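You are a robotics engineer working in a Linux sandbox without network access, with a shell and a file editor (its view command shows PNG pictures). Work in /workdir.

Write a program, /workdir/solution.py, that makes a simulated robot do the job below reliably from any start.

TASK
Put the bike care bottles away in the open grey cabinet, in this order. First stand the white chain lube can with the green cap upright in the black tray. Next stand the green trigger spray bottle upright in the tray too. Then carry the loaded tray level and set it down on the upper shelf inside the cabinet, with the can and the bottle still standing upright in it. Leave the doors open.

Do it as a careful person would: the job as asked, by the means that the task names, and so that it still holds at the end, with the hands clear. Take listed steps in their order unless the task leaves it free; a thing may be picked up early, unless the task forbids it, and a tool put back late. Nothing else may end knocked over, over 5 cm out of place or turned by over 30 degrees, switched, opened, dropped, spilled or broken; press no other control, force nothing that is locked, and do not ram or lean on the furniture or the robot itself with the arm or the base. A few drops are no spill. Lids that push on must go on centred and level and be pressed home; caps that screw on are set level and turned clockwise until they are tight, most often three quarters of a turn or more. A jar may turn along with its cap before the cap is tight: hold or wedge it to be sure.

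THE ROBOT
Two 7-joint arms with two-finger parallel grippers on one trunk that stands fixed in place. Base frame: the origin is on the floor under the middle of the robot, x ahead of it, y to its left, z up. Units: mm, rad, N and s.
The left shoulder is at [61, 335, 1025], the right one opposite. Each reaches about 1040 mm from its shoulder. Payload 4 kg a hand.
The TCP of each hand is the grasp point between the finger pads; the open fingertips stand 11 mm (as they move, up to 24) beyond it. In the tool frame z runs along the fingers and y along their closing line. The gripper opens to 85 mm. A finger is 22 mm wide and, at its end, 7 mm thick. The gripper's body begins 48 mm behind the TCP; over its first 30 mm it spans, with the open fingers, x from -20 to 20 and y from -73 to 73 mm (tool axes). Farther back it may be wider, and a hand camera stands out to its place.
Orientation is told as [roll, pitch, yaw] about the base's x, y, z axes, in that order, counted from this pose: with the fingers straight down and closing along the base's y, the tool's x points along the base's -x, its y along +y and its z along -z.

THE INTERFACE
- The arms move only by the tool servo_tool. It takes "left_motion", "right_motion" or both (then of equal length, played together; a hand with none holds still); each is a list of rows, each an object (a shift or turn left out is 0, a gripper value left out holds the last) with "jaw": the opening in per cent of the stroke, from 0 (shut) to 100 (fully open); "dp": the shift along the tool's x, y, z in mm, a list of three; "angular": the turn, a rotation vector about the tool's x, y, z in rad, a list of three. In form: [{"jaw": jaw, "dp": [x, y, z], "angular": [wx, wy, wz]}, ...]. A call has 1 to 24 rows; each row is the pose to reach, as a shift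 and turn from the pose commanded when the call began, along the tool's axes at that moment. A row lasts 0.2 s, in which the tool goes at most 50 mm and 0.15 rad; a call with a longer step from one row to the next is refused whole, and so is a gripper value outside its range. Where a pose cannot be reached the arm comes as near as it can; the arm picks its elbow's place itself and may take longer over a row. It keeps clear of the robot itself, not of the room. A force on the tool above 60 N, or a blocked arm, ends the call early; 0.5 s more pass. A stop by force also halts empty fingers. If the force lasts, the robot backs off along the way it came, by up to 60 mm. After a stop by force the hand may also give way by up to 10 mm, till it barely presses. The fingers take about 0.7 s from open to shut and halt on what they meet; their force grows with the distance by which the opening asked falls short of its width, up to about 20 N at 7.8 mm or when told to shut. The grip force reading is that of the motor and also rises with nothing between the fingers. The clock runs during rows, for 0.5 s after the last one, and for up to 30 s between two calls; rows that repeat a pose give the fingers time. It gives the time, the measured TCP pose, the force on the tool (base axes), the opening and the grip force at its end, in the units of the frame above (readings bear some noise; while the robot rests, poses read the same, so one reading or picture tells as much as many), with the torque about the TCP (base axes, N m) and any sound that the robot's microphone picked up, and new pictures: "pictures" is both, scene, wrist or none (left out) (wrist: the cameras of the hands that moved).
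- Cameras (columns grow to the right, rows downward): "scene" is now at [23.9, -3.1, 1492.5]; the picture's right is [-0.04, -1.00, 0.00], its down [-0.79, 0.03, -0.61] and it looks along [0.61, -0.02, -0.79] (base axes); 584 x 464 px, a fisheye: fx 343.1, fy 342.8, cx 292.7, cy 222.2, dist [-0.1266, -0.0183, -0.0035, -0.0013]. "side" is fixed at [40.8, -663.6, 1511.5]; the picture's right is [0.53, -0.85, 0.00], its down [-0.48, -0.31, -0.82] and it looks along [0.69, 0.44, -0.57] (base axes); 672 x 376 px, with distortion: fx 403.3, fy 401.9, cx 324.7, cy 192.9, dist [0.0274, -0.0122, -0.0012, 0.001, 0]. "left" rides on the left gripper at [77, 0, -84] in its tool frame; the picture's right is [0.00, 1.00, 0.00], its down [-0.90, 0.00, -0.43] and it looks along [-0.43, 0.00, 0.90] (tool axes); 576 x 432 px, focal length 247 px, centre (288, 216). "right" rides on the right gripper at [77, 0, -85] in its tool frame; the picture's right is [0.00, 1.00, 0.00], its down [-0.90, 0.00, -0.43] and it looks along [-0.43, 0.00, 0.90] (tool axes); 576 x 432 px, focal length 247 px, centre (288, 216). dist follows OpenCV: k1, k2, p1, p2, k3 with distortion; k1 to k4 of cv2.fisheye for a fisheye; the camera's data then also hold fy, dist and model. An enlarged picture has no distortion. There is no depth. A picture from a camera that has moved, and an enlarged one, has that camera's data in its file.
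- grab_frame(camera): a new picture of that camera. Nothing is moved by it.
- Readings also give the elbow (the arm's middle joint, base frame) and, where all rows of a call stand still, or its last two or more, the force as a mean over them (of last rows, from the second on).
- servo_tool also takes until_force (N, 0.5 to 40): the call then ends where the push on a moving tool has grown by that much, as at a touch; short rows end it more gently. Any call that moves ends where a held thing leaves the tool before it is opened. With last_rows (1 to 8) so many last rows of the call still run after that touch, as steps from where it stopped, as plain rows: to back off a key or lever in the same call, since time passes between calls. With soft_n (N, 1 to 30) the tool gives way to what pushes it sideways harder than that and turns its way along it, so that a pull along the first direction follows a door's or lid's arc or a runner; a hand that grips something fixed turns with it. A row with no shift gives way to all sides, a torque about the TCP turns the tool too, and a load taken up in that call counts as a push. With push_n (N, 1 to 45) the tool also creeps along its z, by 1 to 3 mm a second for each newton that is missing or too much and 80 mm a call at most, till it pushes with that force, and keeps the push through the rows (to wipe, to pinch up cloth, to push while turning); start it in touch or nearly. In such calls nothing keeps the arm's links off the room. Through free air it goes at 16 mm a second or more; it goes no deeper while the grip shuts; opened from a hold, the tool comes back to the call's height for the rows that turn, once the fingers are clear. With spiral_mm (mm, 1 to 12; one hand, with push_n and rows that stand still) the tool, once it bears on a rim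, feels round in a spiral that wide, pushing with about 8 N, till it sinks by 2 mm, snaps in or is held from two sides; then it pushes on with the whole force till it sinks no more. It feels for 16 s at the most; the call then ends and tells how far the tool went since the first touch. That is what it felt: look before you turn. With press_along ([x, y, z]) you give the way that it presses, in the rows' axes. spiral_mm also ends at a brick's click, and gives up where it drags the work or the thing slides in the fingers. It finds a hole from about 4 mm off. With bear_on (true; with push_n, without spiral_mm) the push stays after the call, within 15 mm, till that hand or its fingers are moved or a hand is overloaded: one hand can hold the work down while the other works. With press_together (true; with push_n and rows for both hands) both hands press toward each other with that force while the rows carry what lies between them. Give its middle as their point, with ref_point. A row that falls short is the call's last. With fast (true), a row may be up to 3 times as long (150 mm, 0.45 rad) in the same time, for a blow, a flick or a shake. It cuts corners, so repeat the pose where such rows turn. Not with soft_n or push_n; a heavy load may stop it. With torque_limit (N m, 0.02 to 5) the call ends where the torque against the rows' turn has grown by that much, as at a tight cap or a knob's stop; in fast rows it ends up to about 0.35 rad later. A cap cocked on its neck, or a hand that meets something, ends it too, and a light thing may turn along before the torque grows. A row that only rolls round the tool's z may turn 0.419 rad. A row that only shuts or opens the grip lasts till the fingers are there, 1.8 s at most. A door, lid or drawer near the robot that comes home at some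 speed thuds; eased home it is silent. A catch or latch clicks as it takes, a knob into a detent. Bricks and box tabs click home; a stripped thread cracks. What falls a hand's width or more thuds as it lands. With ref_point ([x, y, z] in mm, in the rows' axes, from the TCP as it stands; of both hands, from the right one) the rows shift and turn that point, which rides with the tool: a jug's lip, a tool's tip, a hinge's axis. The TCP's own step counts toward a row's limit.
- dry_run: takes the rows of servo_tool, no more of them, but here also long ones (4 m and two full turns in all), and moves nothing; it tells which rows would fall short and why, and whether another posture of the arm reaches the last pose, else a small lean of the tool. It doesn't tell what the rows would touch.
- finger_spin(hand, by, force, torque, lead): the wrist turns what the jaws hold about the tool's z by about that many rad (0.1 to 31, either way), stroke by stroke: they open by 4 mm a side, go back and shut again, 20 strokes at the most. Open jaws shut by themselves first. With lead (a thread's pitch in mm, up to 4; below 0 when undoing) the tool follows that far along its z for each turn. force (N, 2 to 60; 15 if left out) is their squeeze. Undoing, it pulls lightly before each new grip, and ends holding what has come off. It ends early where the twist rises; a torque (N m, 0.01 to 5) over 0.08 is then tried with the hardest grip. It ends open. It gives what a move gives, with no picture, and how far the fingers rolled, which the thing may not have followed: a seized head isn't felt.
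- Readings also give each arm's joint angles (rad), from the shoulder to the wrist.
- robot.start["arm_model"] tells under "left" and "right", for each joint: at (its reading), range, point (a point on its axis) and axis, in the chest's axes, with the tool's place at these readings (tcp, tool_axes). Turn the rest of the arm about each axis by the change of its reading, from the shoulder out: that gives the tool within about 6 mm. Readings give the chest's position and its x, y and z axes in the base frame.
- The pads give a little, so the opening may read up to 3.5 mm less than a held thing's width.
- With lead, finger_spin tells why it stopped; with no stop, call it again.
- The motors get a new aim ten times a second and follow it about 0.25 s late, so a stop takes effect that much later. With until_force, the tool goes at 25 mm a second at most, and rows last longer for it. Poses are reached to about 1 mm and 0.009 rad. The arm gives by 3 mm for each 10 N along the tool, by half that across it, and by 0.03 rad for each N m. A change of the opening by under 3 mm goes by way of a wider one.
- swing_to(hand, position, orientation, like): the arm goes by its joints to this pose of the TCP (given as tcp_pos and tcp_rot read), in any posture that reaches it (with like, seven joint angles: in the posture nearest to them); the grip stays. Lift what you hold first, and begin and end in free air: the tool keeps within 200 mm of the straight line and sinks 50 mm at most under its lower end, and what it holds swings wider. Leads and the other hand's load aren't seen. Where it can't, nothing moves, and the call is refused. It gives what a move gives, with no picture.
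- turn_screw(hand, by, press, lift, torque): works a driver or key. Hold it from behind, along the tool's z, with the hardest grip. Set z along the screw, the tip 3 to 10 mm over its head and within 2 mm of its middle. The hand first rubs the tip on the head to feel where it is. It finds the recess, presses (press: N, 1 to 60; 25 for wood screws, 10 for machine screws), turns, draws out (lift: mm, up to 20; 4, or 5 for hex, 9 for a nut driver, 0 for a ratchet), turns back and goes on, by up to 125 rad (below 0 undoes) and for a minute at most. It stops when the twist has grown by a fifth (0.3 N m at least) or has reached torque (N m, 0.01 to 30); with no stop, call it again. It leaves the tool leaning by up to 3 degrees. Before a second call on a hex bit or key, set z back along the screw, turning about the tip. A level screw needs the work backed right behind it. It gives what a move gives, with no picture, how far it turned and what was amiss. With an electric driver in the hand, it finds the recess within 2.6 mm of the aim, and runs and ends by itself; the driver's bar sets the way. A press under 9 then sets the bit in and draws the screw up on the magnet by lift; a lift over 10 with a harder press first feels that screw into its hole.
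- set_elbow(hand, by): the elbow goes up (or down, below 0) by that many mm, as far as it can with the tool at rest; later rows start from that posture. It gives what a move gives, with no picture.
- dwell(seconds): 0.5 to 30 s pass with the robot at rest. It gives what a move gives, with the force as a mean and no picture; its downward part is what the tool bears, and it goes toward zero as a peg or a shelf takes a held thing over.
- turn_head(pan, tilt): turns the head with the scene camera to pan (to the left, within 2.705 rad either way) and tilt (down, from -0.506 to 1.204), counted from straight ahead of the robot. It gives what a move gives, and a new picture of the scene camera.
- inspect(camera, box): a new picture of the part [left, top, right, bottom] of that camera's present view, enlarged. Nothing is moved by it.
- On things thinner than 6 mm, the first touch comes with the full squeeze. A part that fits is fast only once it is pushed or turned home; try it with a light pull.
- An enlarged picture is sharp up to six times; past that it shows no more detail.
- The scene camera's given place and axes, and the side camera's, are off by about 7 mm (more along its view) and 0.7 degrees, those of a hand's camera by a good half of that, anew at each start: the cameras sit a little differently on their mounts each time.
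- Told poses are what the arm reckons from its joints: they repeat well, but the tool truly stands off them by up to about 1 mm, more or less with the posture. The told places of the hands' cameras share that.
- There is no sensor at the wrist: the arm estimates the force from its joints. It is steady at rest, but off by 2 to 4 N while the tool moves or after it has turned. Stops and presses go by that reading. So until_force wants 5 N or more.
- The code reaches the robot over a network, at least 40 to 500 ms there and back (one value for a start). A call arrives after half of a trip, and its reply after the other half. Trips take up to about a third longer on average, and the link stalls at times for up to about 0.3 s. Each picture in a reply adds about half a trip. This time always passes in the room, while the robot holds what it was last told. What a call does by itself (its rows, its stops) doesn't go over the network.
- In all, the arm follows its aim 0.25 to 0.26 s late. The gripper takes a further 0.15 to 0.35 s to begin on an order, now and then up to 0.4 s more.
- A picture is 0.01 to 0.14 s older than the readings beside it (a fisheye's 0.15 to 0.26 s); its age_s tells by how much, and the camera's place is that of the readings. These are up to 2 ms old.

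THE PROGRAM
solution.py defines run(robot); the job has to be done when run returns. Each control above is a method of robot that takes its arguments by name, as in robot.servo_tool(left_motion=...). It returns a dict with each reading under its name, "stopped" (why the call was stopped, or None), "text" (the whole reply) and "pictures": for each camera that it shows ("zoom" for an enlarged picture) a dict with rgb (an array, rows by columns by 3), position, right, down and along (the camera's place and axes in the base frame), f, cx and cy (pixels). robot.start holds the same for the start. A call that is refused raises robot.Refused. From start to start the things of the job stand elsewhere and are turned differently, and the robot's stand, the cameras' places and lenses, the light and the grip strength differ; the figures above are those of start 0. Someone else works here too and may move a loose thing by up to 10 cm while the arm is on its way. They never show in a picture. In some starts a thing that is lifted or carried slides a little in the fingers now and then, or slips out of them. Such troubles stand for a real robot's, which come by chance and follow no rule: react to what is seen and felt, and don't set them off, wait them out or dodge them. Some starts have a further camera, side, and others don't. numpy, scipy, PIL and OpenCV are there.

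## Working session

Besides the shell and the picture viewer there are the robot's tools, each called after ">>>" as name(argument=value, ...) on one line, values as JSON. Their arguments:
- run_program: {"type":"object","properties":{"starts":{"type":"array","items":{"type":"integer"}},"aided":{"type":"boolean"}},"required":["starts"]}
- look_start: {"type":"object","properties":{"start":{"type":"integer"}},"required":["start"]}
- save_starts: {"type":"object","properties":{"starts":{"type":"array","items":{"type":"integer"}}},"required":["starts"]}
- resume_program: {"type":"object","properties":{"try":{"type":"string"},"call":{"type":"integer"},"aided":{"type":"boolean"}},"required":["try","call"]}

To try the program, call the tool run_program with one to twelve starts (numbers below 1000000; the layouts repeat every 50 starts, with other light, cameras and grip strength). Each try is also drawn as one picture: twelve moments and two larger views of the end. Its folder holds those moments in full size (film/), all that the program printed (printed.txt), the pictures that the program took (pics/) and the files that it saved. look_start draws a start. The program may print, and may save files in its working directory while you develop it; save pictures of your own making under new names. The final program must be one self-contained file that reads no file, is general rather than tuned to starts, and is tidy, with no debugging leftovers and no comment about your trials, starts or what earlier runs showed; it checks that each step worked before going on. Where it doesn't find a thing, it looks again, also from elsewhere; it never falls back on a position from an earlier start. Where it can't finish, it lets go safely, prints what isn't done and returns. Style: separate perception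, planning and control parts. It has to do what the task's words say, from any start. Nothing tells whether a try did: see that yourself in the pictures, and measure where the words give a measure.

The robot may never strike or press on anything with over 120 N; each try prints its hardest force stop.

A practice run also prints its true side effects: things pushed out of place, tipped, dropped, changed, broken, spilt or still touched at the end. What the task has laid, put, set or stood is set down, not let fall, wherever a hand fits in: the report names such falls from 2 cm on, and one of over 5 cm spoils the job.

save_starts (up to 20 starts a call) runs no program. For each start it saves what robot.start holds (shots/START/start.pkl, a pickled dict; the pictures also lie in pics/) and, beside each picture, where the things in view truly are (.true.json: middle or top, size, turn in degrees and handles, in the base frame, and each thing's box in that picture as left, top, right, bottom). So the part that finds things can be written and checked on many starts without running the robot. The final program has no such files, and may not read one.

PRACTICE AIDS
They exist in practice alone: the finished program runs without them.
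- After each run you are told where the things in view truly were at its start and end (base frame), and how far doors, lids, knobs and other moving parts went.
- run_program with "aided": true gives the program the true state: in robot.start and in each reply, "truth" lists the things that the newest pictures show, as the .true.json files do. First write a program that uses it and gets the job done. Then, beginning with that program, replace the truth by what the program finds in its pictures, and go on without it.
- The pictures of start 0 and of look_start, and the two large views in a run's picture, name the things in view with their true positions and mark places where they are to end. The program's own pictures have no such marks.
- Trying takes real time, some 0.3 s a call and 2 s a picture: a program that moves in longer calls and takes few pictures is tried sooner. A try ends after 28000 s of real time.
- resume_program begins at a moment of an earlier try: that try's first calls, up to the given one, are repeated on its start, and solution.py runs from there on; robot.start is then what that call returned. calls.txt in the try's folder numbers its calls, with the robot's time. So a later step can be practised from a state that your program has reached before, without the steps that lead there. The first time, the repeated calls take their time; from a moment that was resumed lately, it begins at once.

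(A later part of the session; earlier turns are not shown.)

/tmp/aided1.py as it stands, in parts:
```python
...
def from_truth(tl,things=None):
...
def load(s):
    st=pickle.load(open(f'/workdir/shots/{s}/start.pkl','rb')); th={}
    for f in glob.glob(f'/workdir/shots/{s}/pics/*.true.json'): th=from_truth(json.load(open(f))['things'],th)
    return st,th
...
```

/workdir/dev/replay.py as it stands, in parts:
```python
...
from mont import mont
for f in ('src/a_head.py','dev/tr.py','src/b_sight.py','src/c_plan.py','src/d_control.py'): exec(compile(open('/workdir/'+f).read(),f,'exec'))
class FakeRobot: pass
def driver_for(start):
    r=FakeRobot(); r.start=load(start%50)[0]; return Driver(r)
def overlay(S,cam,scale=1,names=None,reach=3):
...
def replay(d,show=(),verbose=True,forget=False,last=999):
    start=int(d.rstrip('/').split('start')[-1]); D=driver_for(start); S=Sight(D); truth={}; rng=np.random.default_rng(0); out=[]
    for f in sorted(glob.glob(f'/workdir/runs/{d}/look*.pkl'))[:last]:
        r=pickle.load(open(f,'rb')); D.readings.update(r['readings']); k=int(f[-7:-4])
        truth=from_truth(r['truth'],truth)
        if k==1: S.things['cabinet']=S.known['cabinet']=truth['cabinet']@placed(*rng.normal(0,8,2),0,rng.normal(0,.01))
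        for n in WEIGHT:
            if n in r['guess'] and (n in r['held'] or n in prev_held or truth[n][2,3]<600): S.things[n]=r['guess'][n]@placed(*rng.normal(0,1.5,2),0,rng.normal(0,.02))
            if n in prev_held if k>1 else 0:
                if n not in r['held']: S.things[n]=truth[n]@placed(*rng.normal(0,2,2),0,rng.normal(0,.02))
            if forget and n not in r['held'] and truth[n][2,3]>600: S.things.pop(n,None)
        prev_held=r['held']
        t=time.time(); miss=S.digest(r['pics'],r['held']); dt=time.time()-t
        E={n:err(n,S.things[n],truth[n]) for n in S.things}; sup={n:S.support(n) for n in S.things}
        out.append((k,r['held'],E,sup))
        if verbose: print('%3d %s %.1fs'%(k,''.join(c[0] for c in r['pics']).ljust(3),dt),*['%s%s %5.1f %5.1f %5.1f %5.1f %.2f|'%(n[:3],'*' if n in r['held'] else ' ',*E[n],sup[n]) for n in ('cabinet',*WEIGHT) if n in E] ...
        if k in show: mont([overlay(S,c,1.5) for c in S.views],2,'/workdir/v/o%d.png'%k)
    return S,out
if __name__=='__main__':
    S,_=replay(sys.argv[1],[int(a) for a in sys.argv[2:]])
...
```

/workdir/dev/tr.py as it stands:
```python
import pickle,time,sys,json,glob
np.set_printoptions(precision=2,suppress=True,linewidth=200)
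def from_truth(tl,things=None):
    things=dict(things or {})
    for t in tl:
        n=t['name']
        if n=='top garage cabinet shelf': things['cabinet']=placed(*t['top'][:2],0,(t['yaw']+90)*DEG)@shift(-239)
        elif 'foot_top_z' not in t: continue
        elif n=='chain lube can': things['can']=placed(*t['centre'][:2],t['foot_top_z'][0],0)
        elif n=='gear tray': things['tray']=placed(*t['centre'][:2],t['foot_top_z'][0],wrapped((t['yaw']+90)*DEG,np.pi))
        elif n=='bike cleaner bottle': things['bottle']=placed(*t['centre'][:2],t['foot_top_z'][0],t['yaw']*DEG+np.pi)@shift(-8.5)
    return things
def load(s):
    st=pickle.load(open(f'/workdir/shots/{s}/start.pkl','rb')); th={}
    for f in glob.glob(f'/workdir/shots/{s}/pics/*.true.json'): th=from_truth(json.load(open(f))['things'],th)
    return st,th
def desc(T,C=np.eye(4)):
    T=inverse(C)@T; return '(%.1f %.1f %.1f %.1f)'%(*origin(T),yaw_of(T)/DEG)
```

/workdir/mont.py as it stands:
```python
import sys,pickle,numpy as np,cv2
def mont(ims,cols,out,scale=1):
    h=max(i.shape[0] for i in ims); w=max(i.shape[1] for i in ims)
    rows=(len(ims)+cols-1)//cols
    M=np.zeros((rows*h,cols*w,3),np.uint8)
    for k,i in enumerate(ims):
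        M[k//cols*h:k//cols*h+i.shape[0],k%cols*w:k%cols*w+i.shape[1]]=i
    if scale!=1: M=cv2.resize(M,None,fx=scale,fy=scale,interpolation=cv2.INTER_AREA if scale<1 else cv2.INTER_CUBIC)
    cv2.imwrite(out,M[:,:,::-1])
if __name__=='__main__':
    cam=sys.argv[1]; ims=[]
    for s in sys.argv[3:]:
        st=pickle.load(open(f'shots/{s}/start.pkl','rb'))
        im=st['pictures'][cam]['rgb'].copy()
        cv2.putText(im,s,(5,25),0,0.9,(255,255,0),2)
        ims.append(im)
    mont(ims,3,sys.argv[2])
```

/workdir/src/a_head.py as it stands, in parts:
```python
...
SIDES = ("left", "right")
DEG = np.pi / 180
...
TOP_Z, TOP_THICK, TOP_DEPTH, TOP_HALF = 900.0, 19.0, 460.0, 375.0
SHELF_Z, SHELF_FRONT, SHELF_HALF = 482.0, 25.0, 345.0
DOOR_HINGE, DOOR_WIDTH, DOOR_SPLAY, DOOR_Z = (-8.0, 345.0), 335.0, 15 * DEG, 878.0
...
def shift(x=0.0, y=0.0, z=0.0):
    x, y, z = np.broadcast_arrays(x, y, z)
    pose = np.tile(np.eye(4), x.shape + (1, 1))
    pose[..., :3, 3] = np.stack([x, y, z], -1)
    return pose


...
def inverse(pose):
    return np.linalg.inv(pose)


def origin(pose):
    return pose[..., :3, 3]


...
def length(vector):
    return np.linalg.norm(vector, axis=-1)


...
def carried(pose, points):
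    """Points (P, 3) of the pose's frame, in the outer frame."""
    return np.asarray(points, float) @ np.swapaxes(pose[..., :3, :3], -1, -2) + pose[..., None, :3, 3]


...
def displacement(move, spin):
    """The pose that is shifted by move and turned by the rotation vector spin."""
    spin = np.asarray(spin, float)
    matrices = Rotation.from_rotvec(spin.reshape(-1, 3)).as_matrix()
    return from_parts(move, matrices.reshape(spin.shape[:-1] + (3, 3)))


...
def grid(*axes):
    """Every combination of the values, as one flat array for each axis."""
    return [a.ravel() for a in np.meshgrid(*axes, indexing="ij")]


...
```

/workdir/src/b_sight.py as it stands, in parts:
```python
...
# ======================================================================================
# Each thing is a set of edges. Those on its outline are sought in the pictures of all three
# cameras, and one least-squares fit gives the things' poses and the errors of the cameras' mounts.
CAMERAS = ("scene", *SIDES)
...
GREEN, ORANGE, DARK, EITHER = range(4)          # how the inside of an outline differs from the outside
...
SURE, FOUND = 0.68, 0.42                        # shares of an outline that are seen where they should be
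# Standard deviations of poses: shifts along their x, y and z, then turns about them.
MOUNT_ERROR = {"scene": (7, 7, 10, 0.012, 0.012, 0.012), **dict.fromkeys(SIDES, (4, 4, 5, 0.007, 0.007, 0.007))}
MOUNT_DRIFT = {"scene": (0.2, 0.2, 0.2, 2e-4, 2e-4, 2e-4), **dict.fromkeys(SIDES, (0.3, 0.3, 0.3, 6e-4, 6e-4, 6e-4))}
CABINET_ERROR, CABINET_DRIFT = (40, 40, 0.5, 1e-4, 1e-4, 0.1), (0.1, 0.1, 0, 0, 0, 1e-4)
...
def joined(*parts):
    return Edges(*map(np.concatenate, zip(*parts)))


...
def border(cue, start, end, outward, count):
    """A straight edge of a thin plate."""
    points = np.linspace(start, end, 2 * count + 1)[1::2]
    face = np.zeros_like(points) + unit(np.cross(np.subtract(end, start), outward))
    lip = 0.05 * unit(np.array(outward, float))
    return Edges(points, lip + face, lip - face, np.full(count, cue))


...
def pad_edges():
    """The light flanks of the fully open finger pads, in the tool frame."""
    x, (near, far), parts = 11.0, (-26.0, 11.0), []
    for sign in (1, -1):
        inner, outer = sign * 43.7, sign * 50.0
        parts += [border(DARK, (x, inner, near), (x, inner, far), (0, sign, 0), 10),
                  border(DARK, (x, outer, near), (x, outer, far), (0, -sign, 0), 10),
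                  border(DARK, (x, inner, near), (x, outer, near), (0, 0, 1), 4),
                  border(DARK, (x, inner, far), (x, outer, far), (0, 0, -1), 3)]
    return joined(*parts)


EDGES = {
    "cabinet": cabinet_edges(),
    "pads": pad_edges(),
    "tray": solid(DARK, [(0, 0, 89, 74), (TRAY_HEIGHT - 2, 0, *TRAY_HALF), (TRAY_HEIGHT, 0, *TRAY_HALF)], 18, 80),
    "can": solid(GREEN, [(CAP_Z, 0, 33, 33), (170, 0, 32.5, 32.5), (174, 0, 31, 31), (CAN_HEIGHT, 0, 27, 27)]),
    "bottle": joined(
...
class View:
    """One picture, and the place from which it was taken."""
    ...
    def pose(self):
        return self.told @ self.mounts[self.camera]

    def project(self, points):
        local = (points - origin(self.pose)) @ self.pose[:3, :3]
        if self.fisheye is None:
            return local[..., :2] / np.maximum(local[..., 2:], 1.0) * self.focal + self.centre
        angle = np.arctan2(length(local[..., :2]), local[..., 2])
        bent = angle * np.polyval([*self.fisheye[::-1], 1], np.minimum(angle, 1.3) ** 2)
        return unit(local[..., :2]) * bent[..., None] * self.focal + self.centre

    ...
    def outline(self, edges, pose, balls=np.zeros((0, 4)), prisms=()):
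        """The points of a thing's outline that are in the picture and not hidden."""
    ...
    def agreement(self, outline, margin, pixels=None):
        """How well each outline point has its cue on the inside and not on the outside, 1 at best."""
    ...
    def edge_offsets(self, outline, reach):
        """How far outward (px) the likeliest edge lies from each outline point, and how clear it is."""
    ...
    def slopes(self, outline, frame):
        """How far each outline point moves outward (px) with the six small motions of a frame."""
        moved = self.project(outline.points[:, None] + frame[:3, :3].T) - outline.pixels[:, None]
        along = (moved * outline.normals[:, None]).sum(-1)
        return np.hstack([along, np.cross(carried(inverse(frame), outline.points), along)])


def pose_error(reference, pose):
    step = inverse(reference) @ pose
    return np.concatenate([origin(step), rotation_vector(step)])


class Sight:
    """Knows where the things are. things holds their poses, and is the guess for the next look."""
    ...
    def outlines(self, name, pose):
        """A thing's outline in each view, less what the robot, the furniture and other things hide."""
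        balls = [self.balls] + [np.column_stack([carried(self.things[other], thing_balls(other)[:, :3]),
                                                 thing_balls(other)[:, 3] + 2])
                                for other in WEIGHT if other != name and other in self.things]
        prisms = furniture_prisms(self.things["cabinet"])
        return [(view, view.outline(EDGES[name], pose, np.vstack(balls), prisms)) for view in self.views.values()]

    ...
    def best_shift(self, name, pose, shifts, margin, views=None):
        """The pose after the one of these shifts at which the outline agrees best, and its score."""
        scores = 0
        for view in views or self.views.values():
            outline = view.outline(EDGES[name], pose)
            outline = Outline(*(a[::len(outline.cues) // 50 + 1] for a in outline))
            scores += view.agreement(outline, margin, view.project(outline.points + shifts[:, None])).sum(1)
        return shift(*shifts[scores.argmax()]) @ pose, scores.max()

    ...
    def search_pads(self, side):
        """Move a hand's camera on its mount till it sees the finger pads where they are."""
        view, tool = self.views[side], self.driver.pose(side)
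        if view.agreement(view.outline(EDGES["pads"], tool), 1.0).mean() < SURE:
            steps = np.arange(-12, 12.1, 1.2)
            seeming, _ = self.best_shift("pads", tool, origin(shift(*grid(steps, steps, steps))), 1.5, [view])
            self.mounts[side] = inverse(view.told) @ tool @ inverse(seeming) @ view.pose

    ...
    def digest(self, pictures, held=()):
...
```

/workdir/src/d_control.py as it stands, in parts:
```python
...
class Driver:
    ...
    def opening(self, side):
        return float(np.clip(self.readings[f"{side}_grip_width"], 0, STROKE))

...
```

View /workdir/v/o1.png

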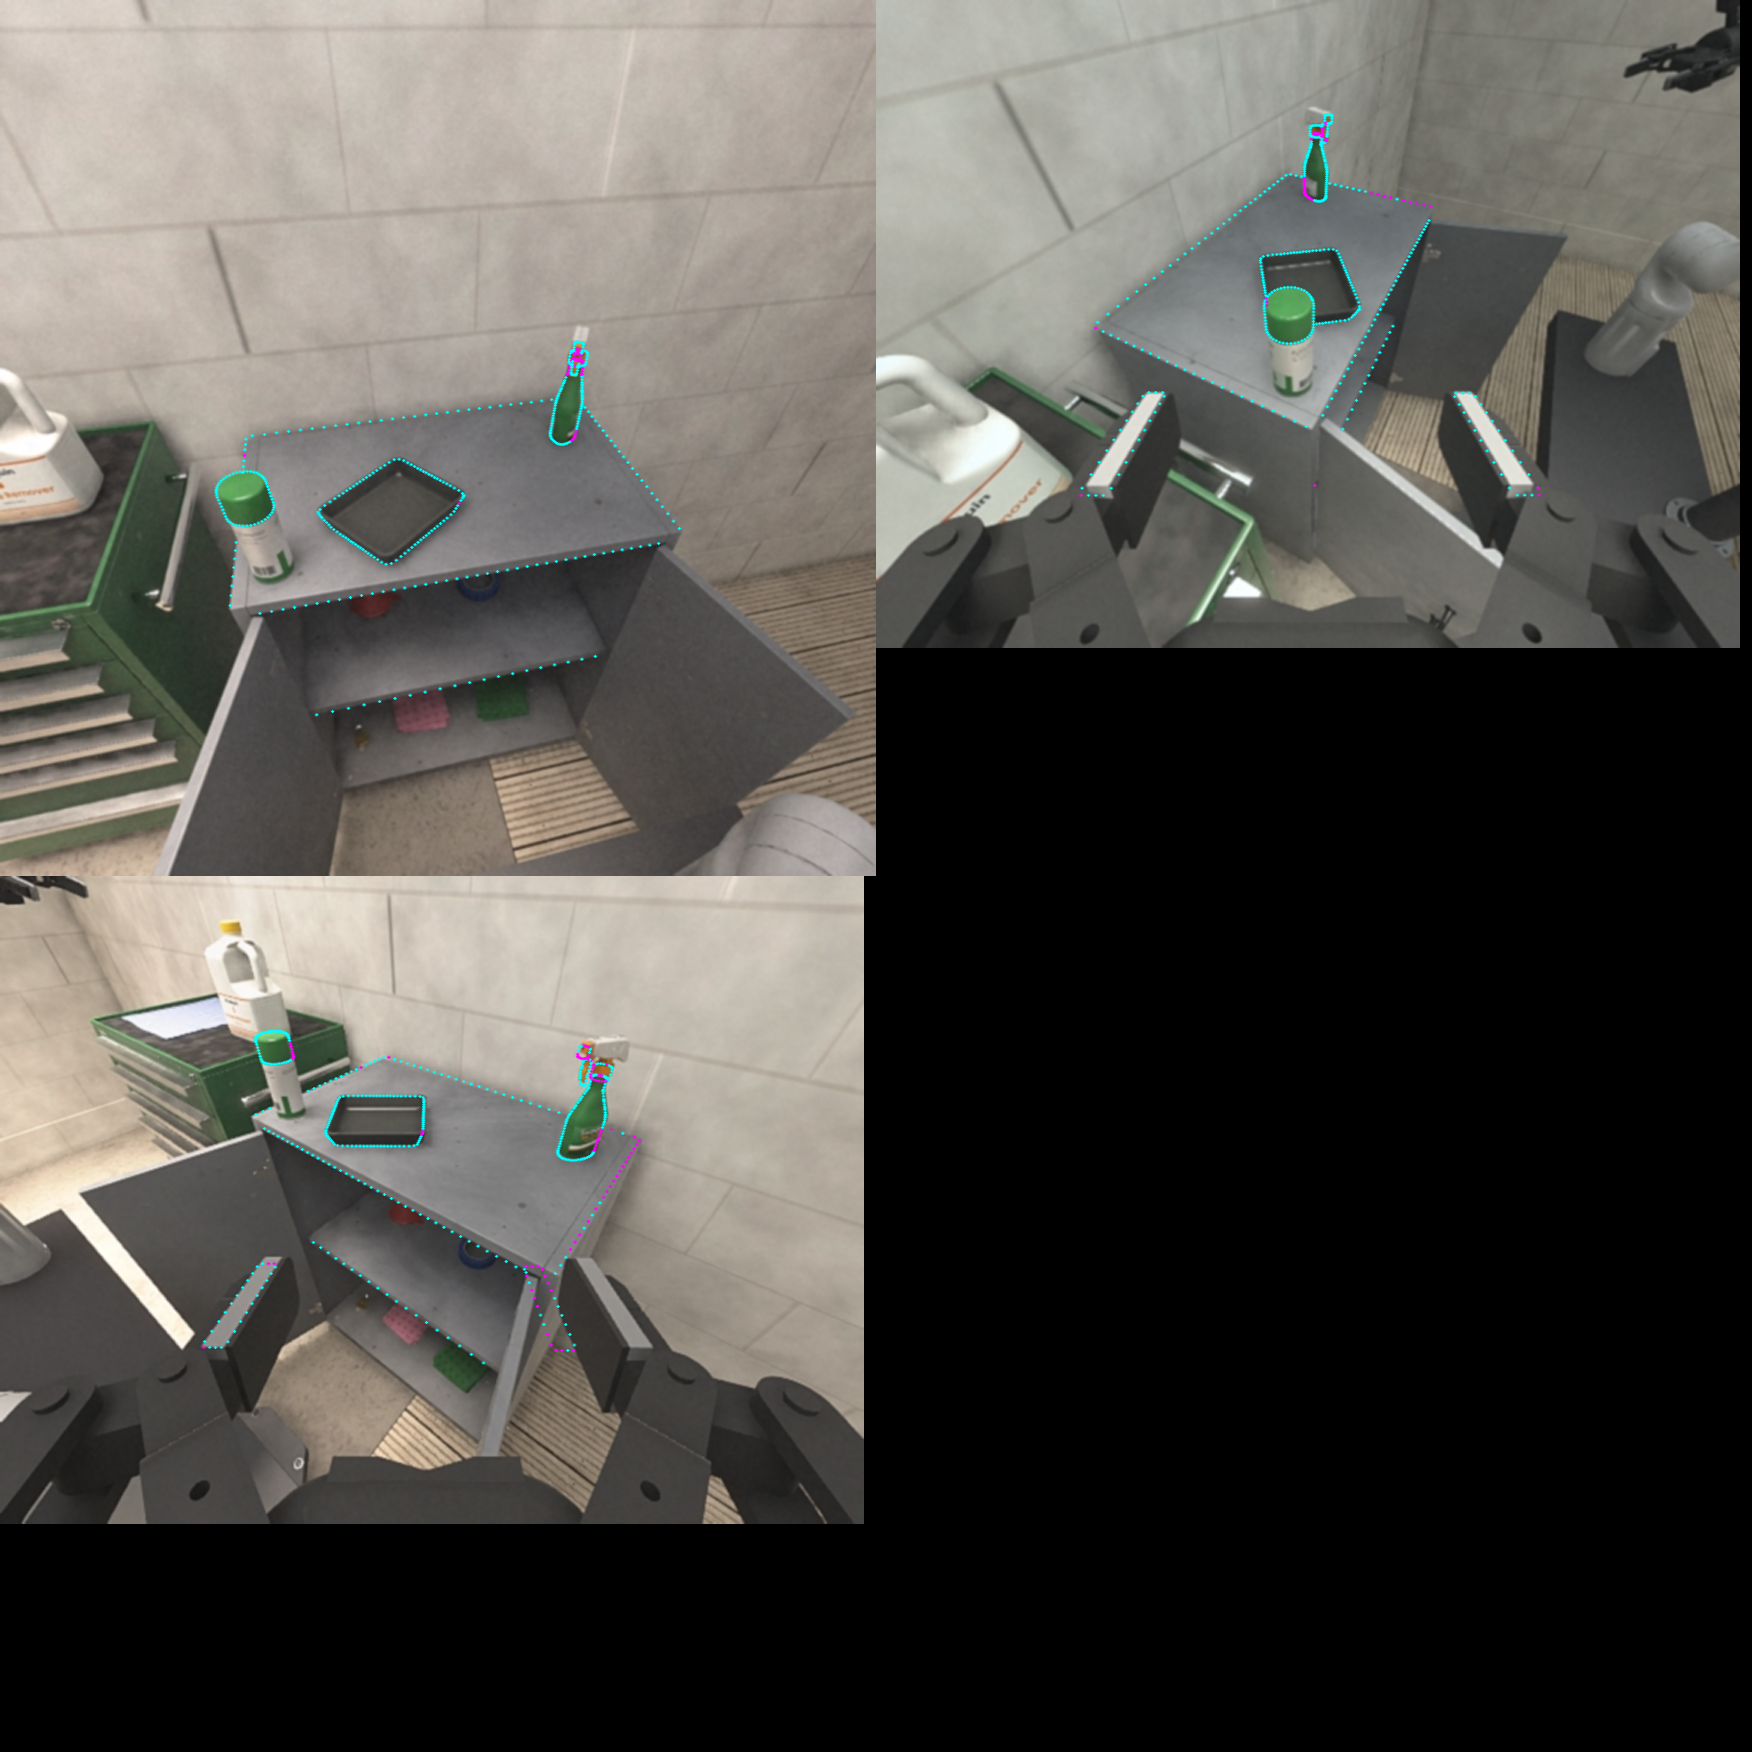

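```bash
cd /workdir && cat > /tmp/p1.py <<'E'
exec(open('/workdir/dev/replay.py').read().split("if __name__")[0])
def pads(p,x=11.):
    near,far,i,o=p; parts=[]
    for sign in (1,-1):
        inner,outer=sign*i,sign*o
        parts += [border(DARK, (x, inner, near), (x, inner, far), (0, sign, 0), 10),
                  border(DARK, (x, outer, near), (x, outer, far), (0, -sign, 0), 10),
                  border(DARK, (x, inner, near), (x, outer, near), (0, 0, 1), 4),
                  border(DARK, (x, inner, far), (x, outer, far), (0, 0, -1), 3)]
    return joined(*parts)
grp=np.tile(np.repeat([2,3,0,1],[10,10,4,3]),2)
data=[]
for s in range(0,50):
    st=load(s)[0]; D=driver_for(s)
    for h in SIDES: data.append((s,h,st['pictures'][h],D.pose(h),D.opening(h)))
P=np.array([-26,11,44.,49.]); ims=[]
for it in range(3):
    EDGES['pads']=E=pads(P); res=[]; offs=[]; sup=[]
    for s,h,pic,tool,w in data:
        m={h:np.eye(4)}; v=View(h,pic,m)
        steps=np.arange(-10,10.1,1.2); sh=origin(shift(*grid(steps,steps,steps))); o=v.outline(E,tool)
        sc=v.agreement(o,1.2,v.project(o.points+sh[:,None])).mean(1)-0.01*(length(sh)/4)**2
        m[h]=inverse(v.told)@shift(*-sh[sc.argmax()])@v.told
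        prior=np.diag(np.array(MOUNT_ERROR[h])**-2.)
        for reach in (3,2,1.5,1.5):
            o=v.outline(E,tool); J=-v.slopes(o,v.pose); d,c=v.edge_offsets(o,reach); ch=np.zeros(6)
            for k in range(3):
                W=J.T*c/(1+((d-J@ch)/2)**2); ch=np.linalg.solve(prior+W@J,W@d-prior@pose_error(np.eye(4),m[h]))
            m[h]=m[h]@displacement(ch[:3],ch[3:])
        o=v.outline(E,tool); d,c=v.edge_offsets(o,1.5); sup.append(v.agreement(o,1.)[0].mean())
        res.append([np.sum((d/o.scale*c)[grp==g])/(c[grp==g].sum()+1e-6) for g in range(4)])
        e=pose_error(inverse(tool)@v.told,inverse(tool)@v.pose); offs.append(np.r_[origin(inverse(tool)@v.pose)-origin(inverse(tool)@v.told),e[3:]/DEG])
        if it==2 and (len(ims)<4 or sup[-1]<0.6) and len(ims)<12:
            im=cv2.resize(np.clip(v.rgb,0,255).astype(np.uint8),None,fx=3,fy=3,interpolation=cv2.INTER_CUBIC)
            for p in o.pixels: cv2.circle(im,tuple(np.round(((p+.5)*3-.5)).astype(int)),1,(0,255,255),-1)
            ims.append(np.hstack([im[235*3:365*3,115*3:225*3],im[235*3:365*3,351*3:461*3]]))
    r=np.median(res,0); print(P,r,np.mean(offs,0),np.std(offs,0),np.sort(sup)[[0,2,5,10,50]],np.mean([d[4] for d in data]))
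    P=P+r*[1,-1,1,-1]
mont(ims,3,'v/a.png',0.9)
E
python /tmp/p1.py
```

```text
[-26.  11.  44.  49.] [ 0.03  0.47 -0.17 -0.15] [-0.93  0.02  0.43  0.28  0.03 -0.04] [3.07 2.33 3.87 0.35 0.15 0.27] [0.57 0.7  0.71 0.72 0.83] 85.0
[-25.97  10.53  43.83  49.15] [ 0.02  0.43 -0.03 -0.04] [-0.87  0.01  0.54  0.21  0.04 -0.04] [3.07 2.33 3.87 0.34 0.15 0.26] [0.59 0.67 0.69 0.7  0.83] 85.0
[-25.95  10.1   43.8   49.19] [ 0.02  0.43  0.01 -0.01] [-0.82  0.02  0.57  0.16  0.04 -0.03] [3.09 2.33 3.85 0.33 0.16 0.25] [0.59 0.66 0.67 0.67 0.83] 85.0
```

View /workdir/v/a.png

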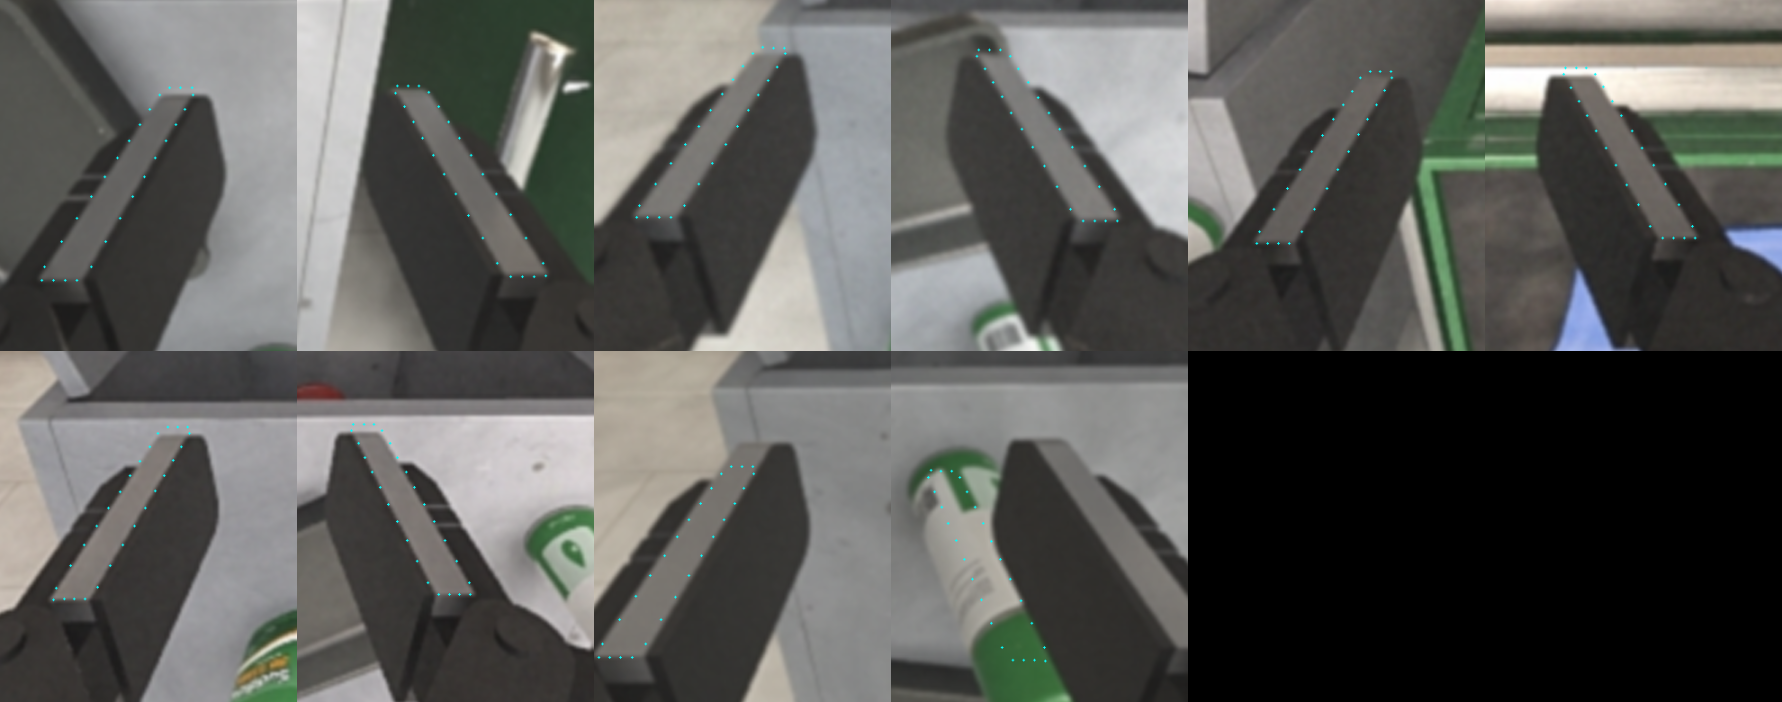

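```bash
cd /workdir && python - <<'E'
s=open('/tmp/p1.py').read()
s=s.replace("border(DARK, (x, outer, near), (x, outer, far), (0, -sign, 0), 10)","border(DARK, (x, outer, near), (x, outer, -2), (0, -sign, 0), 10)").replace("border(DARK, (x, inner, far), (x, outer, far)","border(EITHER, (x, inner, far), (x, outer, far)")
s=s.replace("steps=np.arange(-10,10.1,1.2); sh=origin(shift(*grid(steps,steps,steps)))","steps=np.arange(-9,9.1,1.0); sh=origin(shift(*grid(steps,steps,np.arange(-16,16.1,1.6))))@v.told[:3,:3].T").replace("-0.01*(length(sh)/4)**2","-0.005*(length(sh)/4)**2")
s=s.replace("P=np.array([-26,11,44.,49.])","P=np.array([-26,8.5,43.8,49.2])").replace("sup[-1]<0.6","sup[-1]<0.8")
s=s.replace("offs.append(np.r_[origin(inverse(tool)@v.pose)-origin(inverse(tool)@v.told),e[3:]/DEG])","offs.append(np.r_[origin(inverse(tool)@v.pose)-origin(inverse(tool)@v.told),e[3:]/DEG,e[:3]])")
s+="\nprint(np.abs(offs).max(0))"
open('/tmp/p1.py','w').write(s)
E
python /tmp/p1.py
```

```text
[-26.    8.5  43.8  49.2] [0.03 0.12 0.05 0.03] [-0.78 -0.01  0.63  0.08  0.    0.02 -0.01  0.43  0.9 ] [3.03 2.27 4.09 0.22 0.13 0.23 2.28 2.17 4.6 ] [0.94 0.94 0.95 0.95 0.99] 85.0
[-25.97   8.38  43.85  49.17] [0.01 0.07 0.01 0.01] [-0.72 -0.01  0.67  0.04  0.    0.02 -0.01  0.37  0.91] [3.03 2.28 4.09 0.21 0.13 0.24 2.28 2.17 4.6 ] [0.94 0.94 0.95 0.95 0.99] 85.0
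[-25.96   8.3   43.87  49.16] [ 0.01  0.03  0.   -0.  ] [-0.69 -0.01  0.7   0.01  0.    0.02 -0.01  0.32  0.93] [3.03 2.28 4.09 0.21 0.13 0.24 2.28 2.17 4.6 ] [0.94 0.94 0.95 0.96 0.99] 85.0
[ 8.96  5.04 13.07  0.7   0.34  0.54  5.04  7.13 14.14]
```

```bash
cd /workdir && python - <<'E'
p='src/b_sight.py'; s=open(p).read()
s=s.replace('''    x, (near, far), parts = 11.0, (-26.0, 11.0), []''','''    x, near, far, parts = 11.3, -26.3, 8.0, []''').replace("sign * 43.7, sign * 50.0","sign * 43.85, sign * 49.2")
s=s.replace("border(DARK, (x, outer, near), (x, outer, far), (0, -sign, 0), 10)","border(DARK, (x, outer, near), (x, outer, -2), (0, -sign, 0), 10)").replace("border(DARK, (x, inner, far), (x, outer, far)","border(EITHER, (x, inner, far), (x, outer, far)")
s=s.replace('''        if view.agreement(view.outline(EDGES["pads"], tool), 1.0).mean() < SURE:
            steps = np.arange(-12, 12.1, 1.2)
            seeming, _ = self.best_shift("pads", tool, origin(shift(*grid(steps, steps, steps))), 1.5, [view])
''','''        if view.agreement(view.outline(EDGES["pads"], tool), 1.0).mean() < 0.8:
            steps = np.linspace(-1, 1, 21)
            shifts = origin(shift(*grid(10 * steps, 10 * steps, 18 * steps))) @ view.pose[:3, :3].T
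            seeming, _ = self.best_shift("pads", tool, shifts, 1.2, [view])
''').replace("[::len(outline.cues) // 50 + 1]","[::len(outline.cues) // 60 + 1]")
s=s.replace("(4, 4, 5, 0.007, 0.007, 0.007)","(2.5, 2.5, 5, 0.007, 0.007, 0.007)").replace("(7, 7, 10, 0.012","(5, 5, 10, 0.012")
open(p,'w').write(s)
E
cat > /tmp/c1.py <<'E'
exec(open('/workdir/dev/replay.py').read().split("if __name__")[0])
STANDING_ERROR=(.5,.5,.5,.003,.003,.008); CABINET_ERROR=(.4,.4,.3,1e-4,1e-4,.001); CABINET_DRIFT=(0,)*6
R=[]
for d in ['013_start1','013_start2','016_start12','016_start37','016_start16','016_start31','016_start8']:
    start=int(d.split('start')[-1]); D=driver_for(start); S=Sight(D); truth={}; SURE=-1
    for f in sorted(glob.glob(f'/workdir/runs/{d}/look*.pkl')):
        r=pickle.load(open(f,'rb')); D.readings.update(r['readings']); k=int(f[-7:-4])
        truth=from_truth(r['truth'],truth); S.things.update(truth)
        if k==1: S.known['cabinet']=truth['cabinet']
        S.digest(r['pics'],r['held'])
        if k<3: continue
        for n in S.things:
            for v,o in S.outlines(n,S.things[n]):
                if not len(o.cues): continue
                dd,c=v.edge_offsets(o,5); loc=carried(inverse(S.things[n]),o.points)
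                R.append((n,np.c_[loc,dd/o.scale,c,o.scale,o.cues,np.full(len(c),CAMERAS.index(v.camera))]))
    print(d,*[(c,pose_error(np.eye(4),S.mounts[c])*[1,1,1,57,57,57]) for c in CAMERAS],flush=True)
pickle.dump(R,open('/tmp/R.pkl','wb'))
E
python /tmp/c1.py; cat > /tmp/c2.py <<'E'
import pickle,numpy as np
np.set_printoptions(precision=1,suppress=True,linewidth=200)
R=pickle.load(open('/tmp/R.pkl','rb'))
def st(a): 
    g=a[a[:,4]>.7]
    return '%5.1f/%.1f(%3d%%)'%(np.median(g[:,3]),np.subtract(*np.percentile(g[:,3],[84,16]))/2,100*len(g)/len(a)) if len(g)>15 else ' '*15
A={n:np.vstack([a for m,a in R if m==n]) for n in('cabinet','tray','can','bottle')}
a=A['cabinet']
for nm,m in dict(front=(a[:,0]<1)&(a[:,2]>800),back=a[:,0]>459,left=a[:,1]>374,right=a[:,1]<-374,shelf=a[:,2]<800).items():
    print(nm.ljust(6),*[st(a[m&(a[:,7]==c)]) for c in range(3)])
for n,zs in(('tray',[-1,1,20,31,33,35]),('can',[129,131,150,169,172,175,177]),('bottle',[-1,1,5,20,40,60,74,82,90,98,106,114,122,130,138,146,155,163])):
    a=A[n]; a=a[a[:,6]!=1]; print(n,'far: along x, diag, along y | near')
    ang=np.degrees(np.arctan2(np.abs(a[:,1])*(1.5 if n=='bottle' else 1.18 if n=='tray' else 1),np.abs(a[:,0])))
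    for z0,z1 in zip(zs,zs[1:]):
        m=(a[:,2]>z0)&(a[:,2]<=z1)
        print('%4d'%z0,'%4d'%z1,*[st(a[m&(ang>=l)&(ang<h)&sc]) for sc in(a[:,5]<.8,a[:,5]>=.8) for l,h in (((0,38),(38,52),(52,91)) if n=='tray' else ((0,25),(25,65),(65,91)))])
E
python /tmp/c2.py
```

```text
013_start1 ('scene', array([-3.  , -7.11,  9.46, -0.71,  0.46,  0.05])) ('left', array([-1.01, -1.93, -1.51,  0.13,  0.26, -0.  ])) ('right', array([ 2.92, -4.05, -5.39, -0.25,  0.8 ,  0.21]))
013_start2 ('scene', array([-0.34, -6.95, -2.33, -0.1 ,  0.6 , -0.69])) ('left', array([ 0.96,  2.33, -1.06,  0.16, -0.61,  0.29])) ('right', array([-0.88, -3.41, -2.02, -0.05,  0.25, -0.41]))
016_start12 ('scene', array([ 0.56, -0.69,  3.75, -0.63,  0.61, -0.57])) ('left', array([-3.57,  1.76,  0.62,  0.24,  0.02,  0.1 ])) ('right', array([-0.49, -1.38, 12.45, -0.39,  0.68,  0.31]))
016_start37 ('scene', array([  2.25, -12.21,  -0.19,  -1.16,   1.08,  -1.04])) ('left', array([-1.34, -3.16, -5.04,  0.2 , -0.12, -0.44])) ('right', array([ 2.75,  0.82, -3.34, -0.39,  0.06, -0.45]))
016_start16 ('scene', array([ -3.55, -19.84,  10.41,  -0.76,  -0.17,  -0.32])) ('left', array([-0.68,  0.4 ,  0.22, -0.04,  0.  ,  0.03])) ('right', array([-1.11,  0.92,  0.02, -0.18,  0.3 , -0.23]))
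016_start31 ('scene', array([ 3.38, -3.03,  9.84, -0.26,  0.22,  0.26])) ('left', array([-1.31, -0.2 , -1.84, -0.43,  0.22,  0.31])) ('right', array([-1.9 ,  2.15,  3.52, -0.56,  0.28,  0.49]))
016_start8 ('scene', array([ -3.27, -13.61,   2.98,  -0.47,  -0.36,  -0.33])) ('left', array([-0.29,  0.32, -2.07, -0.76,  0.09, -0.18])) ('right', array([ 3.94,  4.78,  7.54, -0.04,  0.4 ,  0.14]))
front    0.3/0.3( 99%)  -0.5/1.1( 96%)   0.3/1.3( 98%)
back     1.7/1.2( 83%)   0.1/2.9( 37%)  -0.6/2.5( 35%)
left    -0.8/1.2( 79%)  -0.2/0.7( 92%)   0.3/1.4( 95%)
right   -0.4/0.9( 81%)  -0.2/1.1( 55%)  -0.5/0.7( 61%)
shelf    0.5/0.8( 96%)   5.2/1.8( 91%)   6.0/2.9( 83%)
tray far: along x, diag, along y | near
  -1    1   0.5/0.7( 98%)   1.2/1.1( 98%)   0.7/1.9( 89%)   3.2/1.7( 81%)   1.4/1.6( 75%)   0.6/1.5( 71%)
   1   20   3.6/0.4(100%)   2.2/1.3( 99%)                                   2.9/1.4( 73%)                
  20   31   1.1/0.9(100%)   0.9/1.5( 97%)                                   1.2/2.5( 89%)                
  31   33   0.9/2.8( 92%)   0.4/2.4( 97%)  -2.3/2.8( 79%)   0.4/1.2( 88%)  -0.1/2.9( 90%)  -0.0/2.5( 85%)
  33   35  -0.3/1.8( 96%)  -0.5/1.5( 97%)  -0.1/1.1( 98%)  -0.1/2.3( 91%)  -0.1/2.6( 93%)  -0.1/2.0( 90%)
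can far: along x, diag, along y | near
 129  131  -1.5/0.7( 88%)  -1.5/0.8( 80%)  -1.6/0.8( 73%)  -0.3/0.4( 90%)  -0.2/0.4( 82%)  -0.3/0.5( 79%)
 131  150                  -1.8/1.0( 73%)  -1.4/0.7( 75%)  -0.3/0.4( 90%)  -0.4/0.6( 79%)  -0.3/0.4( 96%)
 150  169  -0.8/0.9( 91%)  -1.8/1.1( 86%)  -1.4/0.7( 91%)  -0.3/0.4( 95%)  -0.5/0.7( 91%)  -0.5/0.4( 92%)
 169  172  -1.3/0.5(100%)  -1.3/1.1( 91%)  -0.9/0.7( 94%)   0.0/0.6( 99%)  -0.1/0.5( 89%)  -0.3/0.4( 90%)
 172  175   0.0/0.5( 98%)  -0.1/0.6( 96%)  -0.3/0.6( 97%)  -0.1/0.4( 96%)  -0.0/0.3( 91%)   0.0/0.3( 87%)
 175  177  -0.4/0.4( 97%)  -0.4/0.4( 98%)  -0.6/0.6( 96%)  -0.1/0.5( 99%)  -0.1/0.2( 95%)  -0.1/0.2( 95%)
bottle far: along x, diag, along y | near
  -1    1  -1.5/0.9( 53%)  -0.4/1.0( 13%)                  -2.3/1.1( 77%)                                
   1    5  -0.7/0.8( 47%)   0.2/0.8( 19%)  -8.2/4.4( 20%)  -0.3/1.1( 38%)   1.0/0.7( 27%)  -0.0/0.9( 16%)
   5   20   0.7/0.7( 35%)  -1.4/1.8( 28%)  -6.8/3.4( 57%)   0.6/0.8( 16%)   0.9/1.2( 33%)  -4.1/0.8( 19%)
  20   40   1.0/0.8( 52%)   0.9/1.5( 41%)  -4.9/3.4( 76%)   1.7/1.3( 35%)   1.2/1.3( 35%)  -2.0/1.3( 30%)
  40   60   1.2/0.7( 55%)   1.2/1.8( 55%)  -2.2/1.3( 75%)   1.3/1.6( 44%)   1.4/1.1( 35%)  -1.3/1.7( 34%)
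  60   74   0.8/0.7( 72%)   1.0/0.9( 72%)  -1.3/0.9( 80%)   0.9/1.3( 52%)   2.0/1.1( 46%)   0.6/0.9( 53%)
  74   82   0.9/0.7( 80%)   0.9/0.7( 81%)  -0.9/0.8( 79%)   0.9/0.6( 61%)   2.1/0.8( 80%)   0.4/1.2( 71%)
  82   90   0.4/0.8( 88%)   0.8/0.8( 81%)  -0.8/1.1( 84%)   0.5/0.5( 63%)   1.8/0.9( 96%)   0.2/0.7( 92%)
  90   98  -0.0/0.6( 91%)   0.7/0.9( 73%)  -1.2/1.1( 90%)   0.3/0.4( 67%)   1.2/0.9( 97%)   0.2/0.9( 92%)
  98  106  -0.3/0.6( 88%)  -0.3/1.0( 67%)  -1.5/1.0( 93%)  -0.1/0.4( 70%)   0.5/1.0( 88%)  -0.7/0.9( 91%)
 106  114  -0.3/0.5( 89%)  -0.4/0.8( 80%)  -1.3/0.7( 95%)  -0.2/0.4( 64%)   0.4/0.8( 89%)  -0.7/0.6( 95%)
 114  122  -0.4/0.6( 92%)  -0.1/0.8( 92%)  -0.3/0.6( 90%)  -0.1/0.3( 64%)   0.4/0.7( 91%)   0.4/0.7( 93%)
 122  130  -0.9/0.6( 89%)  -0.2/0.6( 93%)  -0.1/1.0( 85%)  -0.3/0.4( 64%)   0.1/0.6( 90%)   0.6/0.7( 92%)
 130  138  -0.9/0.6( 81%)  -0.4/0.6( 90%)  -0.5/4.2( 74%)  -0.6/0.6( 73%)  -0.4/0.4( 87%)   0.1/0.8( 92%)
 138  146  -0.1/0.5( 78%)  -0.1/0.9( 87%)  -0.0/4.3( 65%)                   0.3/0.4( 89%)   0.4/0.7( 87%)
 146  155                  -0.6/0.9( 53%)  -0.3/4.2( 26%)                   0.2/0.5( 86%)   0.0/1.3( 87%)
 155  163 -10.6/2.7( 10%) -10.8/2.9(  7%) -10.5/2.4(  7%)  -2.5/1.9( 37%)  -1.6/1.9( 33%)  -1.4/2.6( 35%)
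```

```bash
cd /workdir && cat > /tmp/c3.py <<'E'
exec(open('/workdir/dev/replay.py').read().split("if __name__")[0])
d='016_start31'; D=driver_for(31)
M={'scene':[ 3.38, -3.03,  9.84, -0.26,  0.22,  0.26],'left':[-1.31, -0.2 , -1.84, -0.43,  0.22,  0.31],'right':[-1.9 ,  2.15,  3.52, -0.56,  0.28,  0.49]}
M={c:displacement(np.array(m[:3]),np.array(m[3:])*DEG) for c,m in M.items()}
fs=sorted(glob.glob(f'runs/{d}/look*.pkl')); ims=[]
C=from_truth(pickle.load(open(fs[0],'rb'))['truth'])['cabinet']
for f,c,y in((fs[0],'scene',0),(fs[0],'right',0),(fs[0],'left',-150),(fs[-1],'left',10),(fs[-1],'right',-150),(fs[0],'right',-300)):
    r=pickle.load(open(f,'rb')); v=View(c,r['pics'][c],M); P=v.project(carried(C,[(25,y,482),(25,y,463),(18,y,482),(0,y,482)]))
    u=P[0].round().astype(int); h=40 if f is fs[0] else 100
    im=cv2.getRectSubPix(r['pics'][c]['rgb'],(2*h+1,2*h+1),tuple(map(float,u))); k=560/(2*h+1); im=cv2.resize(im,(560,560),interpolation=cv2.INTER_CUBIC)
    im=np.clip(im*1.6,0,255).astype(np.uint8)
    for p,col in zip(P,[(255,0,0),(0,255,0),(0,0,255),(255,255,0)]): cv2.circle(im,tuple(((p-u+h+.5)*k).astype(int)),2,col,-1)
    ims.append(im)
mont(ims,3,'v/a.png',0.9)
E
python /tmp/c3.py
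```

```text
(no output)
```

View /workdir/v/a.png

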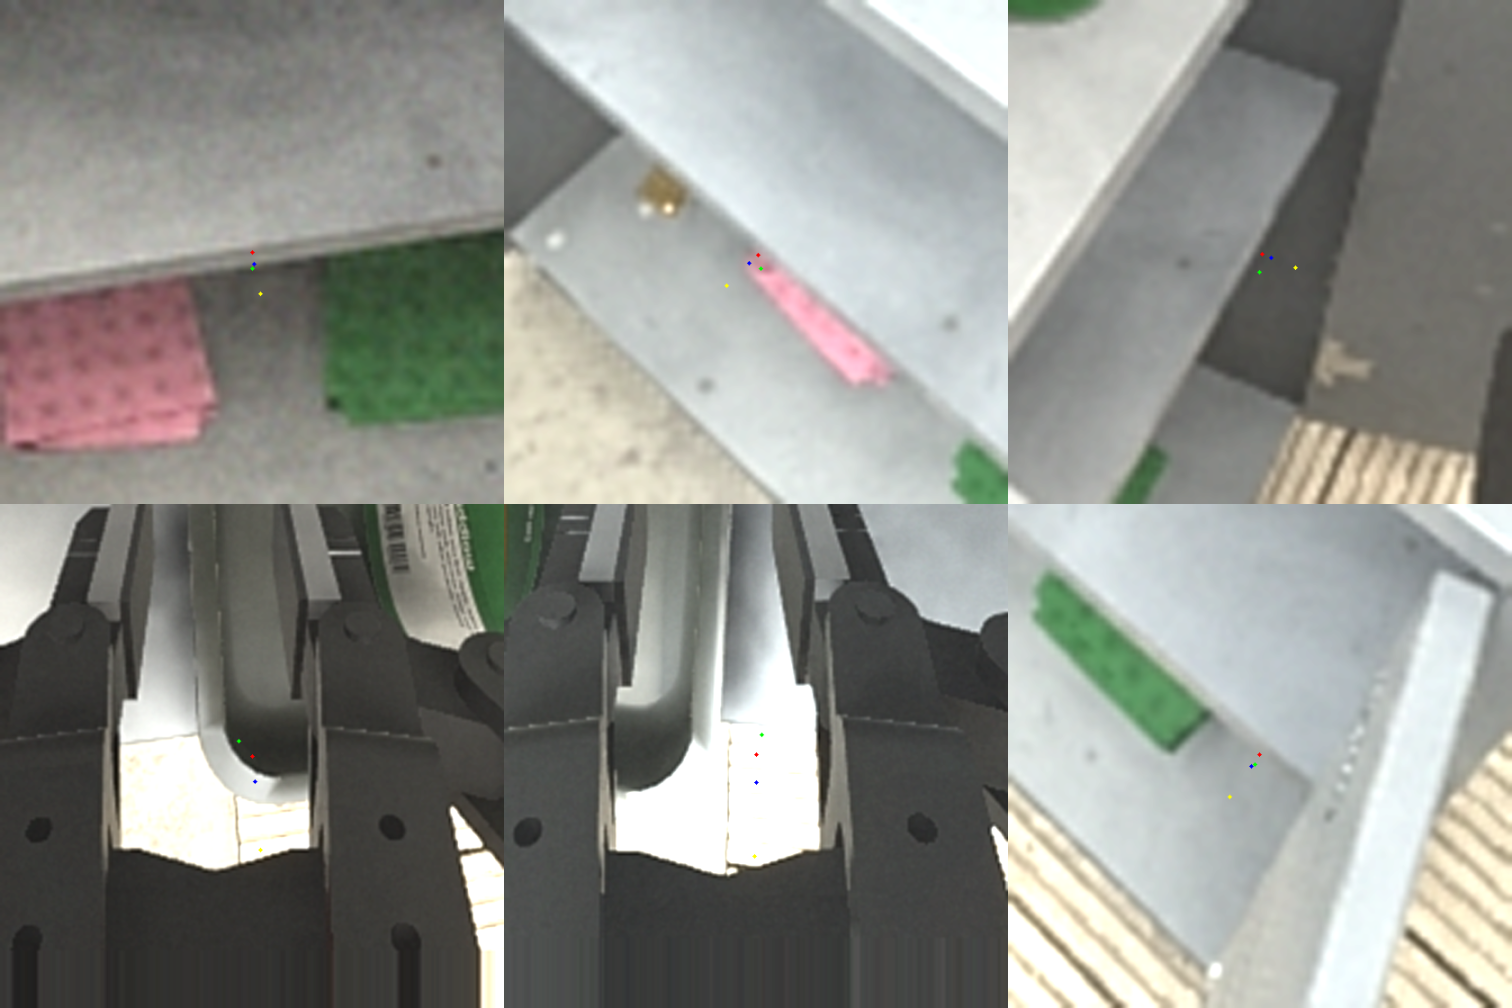

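```bash
cd /workdir && sed -i 's/SHELF_Z, SHELF_FRONT, SHELF_HALF = 482.0, 25.0/SHELF_Z, SHELF_FRONT, SHELF_HALF = 482.0, 32.0/' src/a_head.py && cat > /tmp/c4.py <<'E'
exec(open('/workdir/dev/replay.py').read().split("if __name__")[0])
ims=[]
for d,ks in (('016_start16',[18,19,21,4,6,32]),):
    for k in ks:
        S,_=replay(d,verbose=False,last=k) if 0 else (None,None)
import itertools
S0=Sight.digest; want={18:'right',19:'right',21:'right',4:'left',6:'left',32:'left'}; cnt=itertools.count(1)
def dig(self,p,h=()):
    m=S0(self,p,h); k=next(cnt)
    if k in want: ims.append(overlay(self,want[k],1.5))
    return m
Sight.digest=dig; SURE=0.45
replay('016_start16',verbose=False)
mont(ims,2,'v/a.png',1)
E
python /tmp/c4.py
```

```text
(no output)
```

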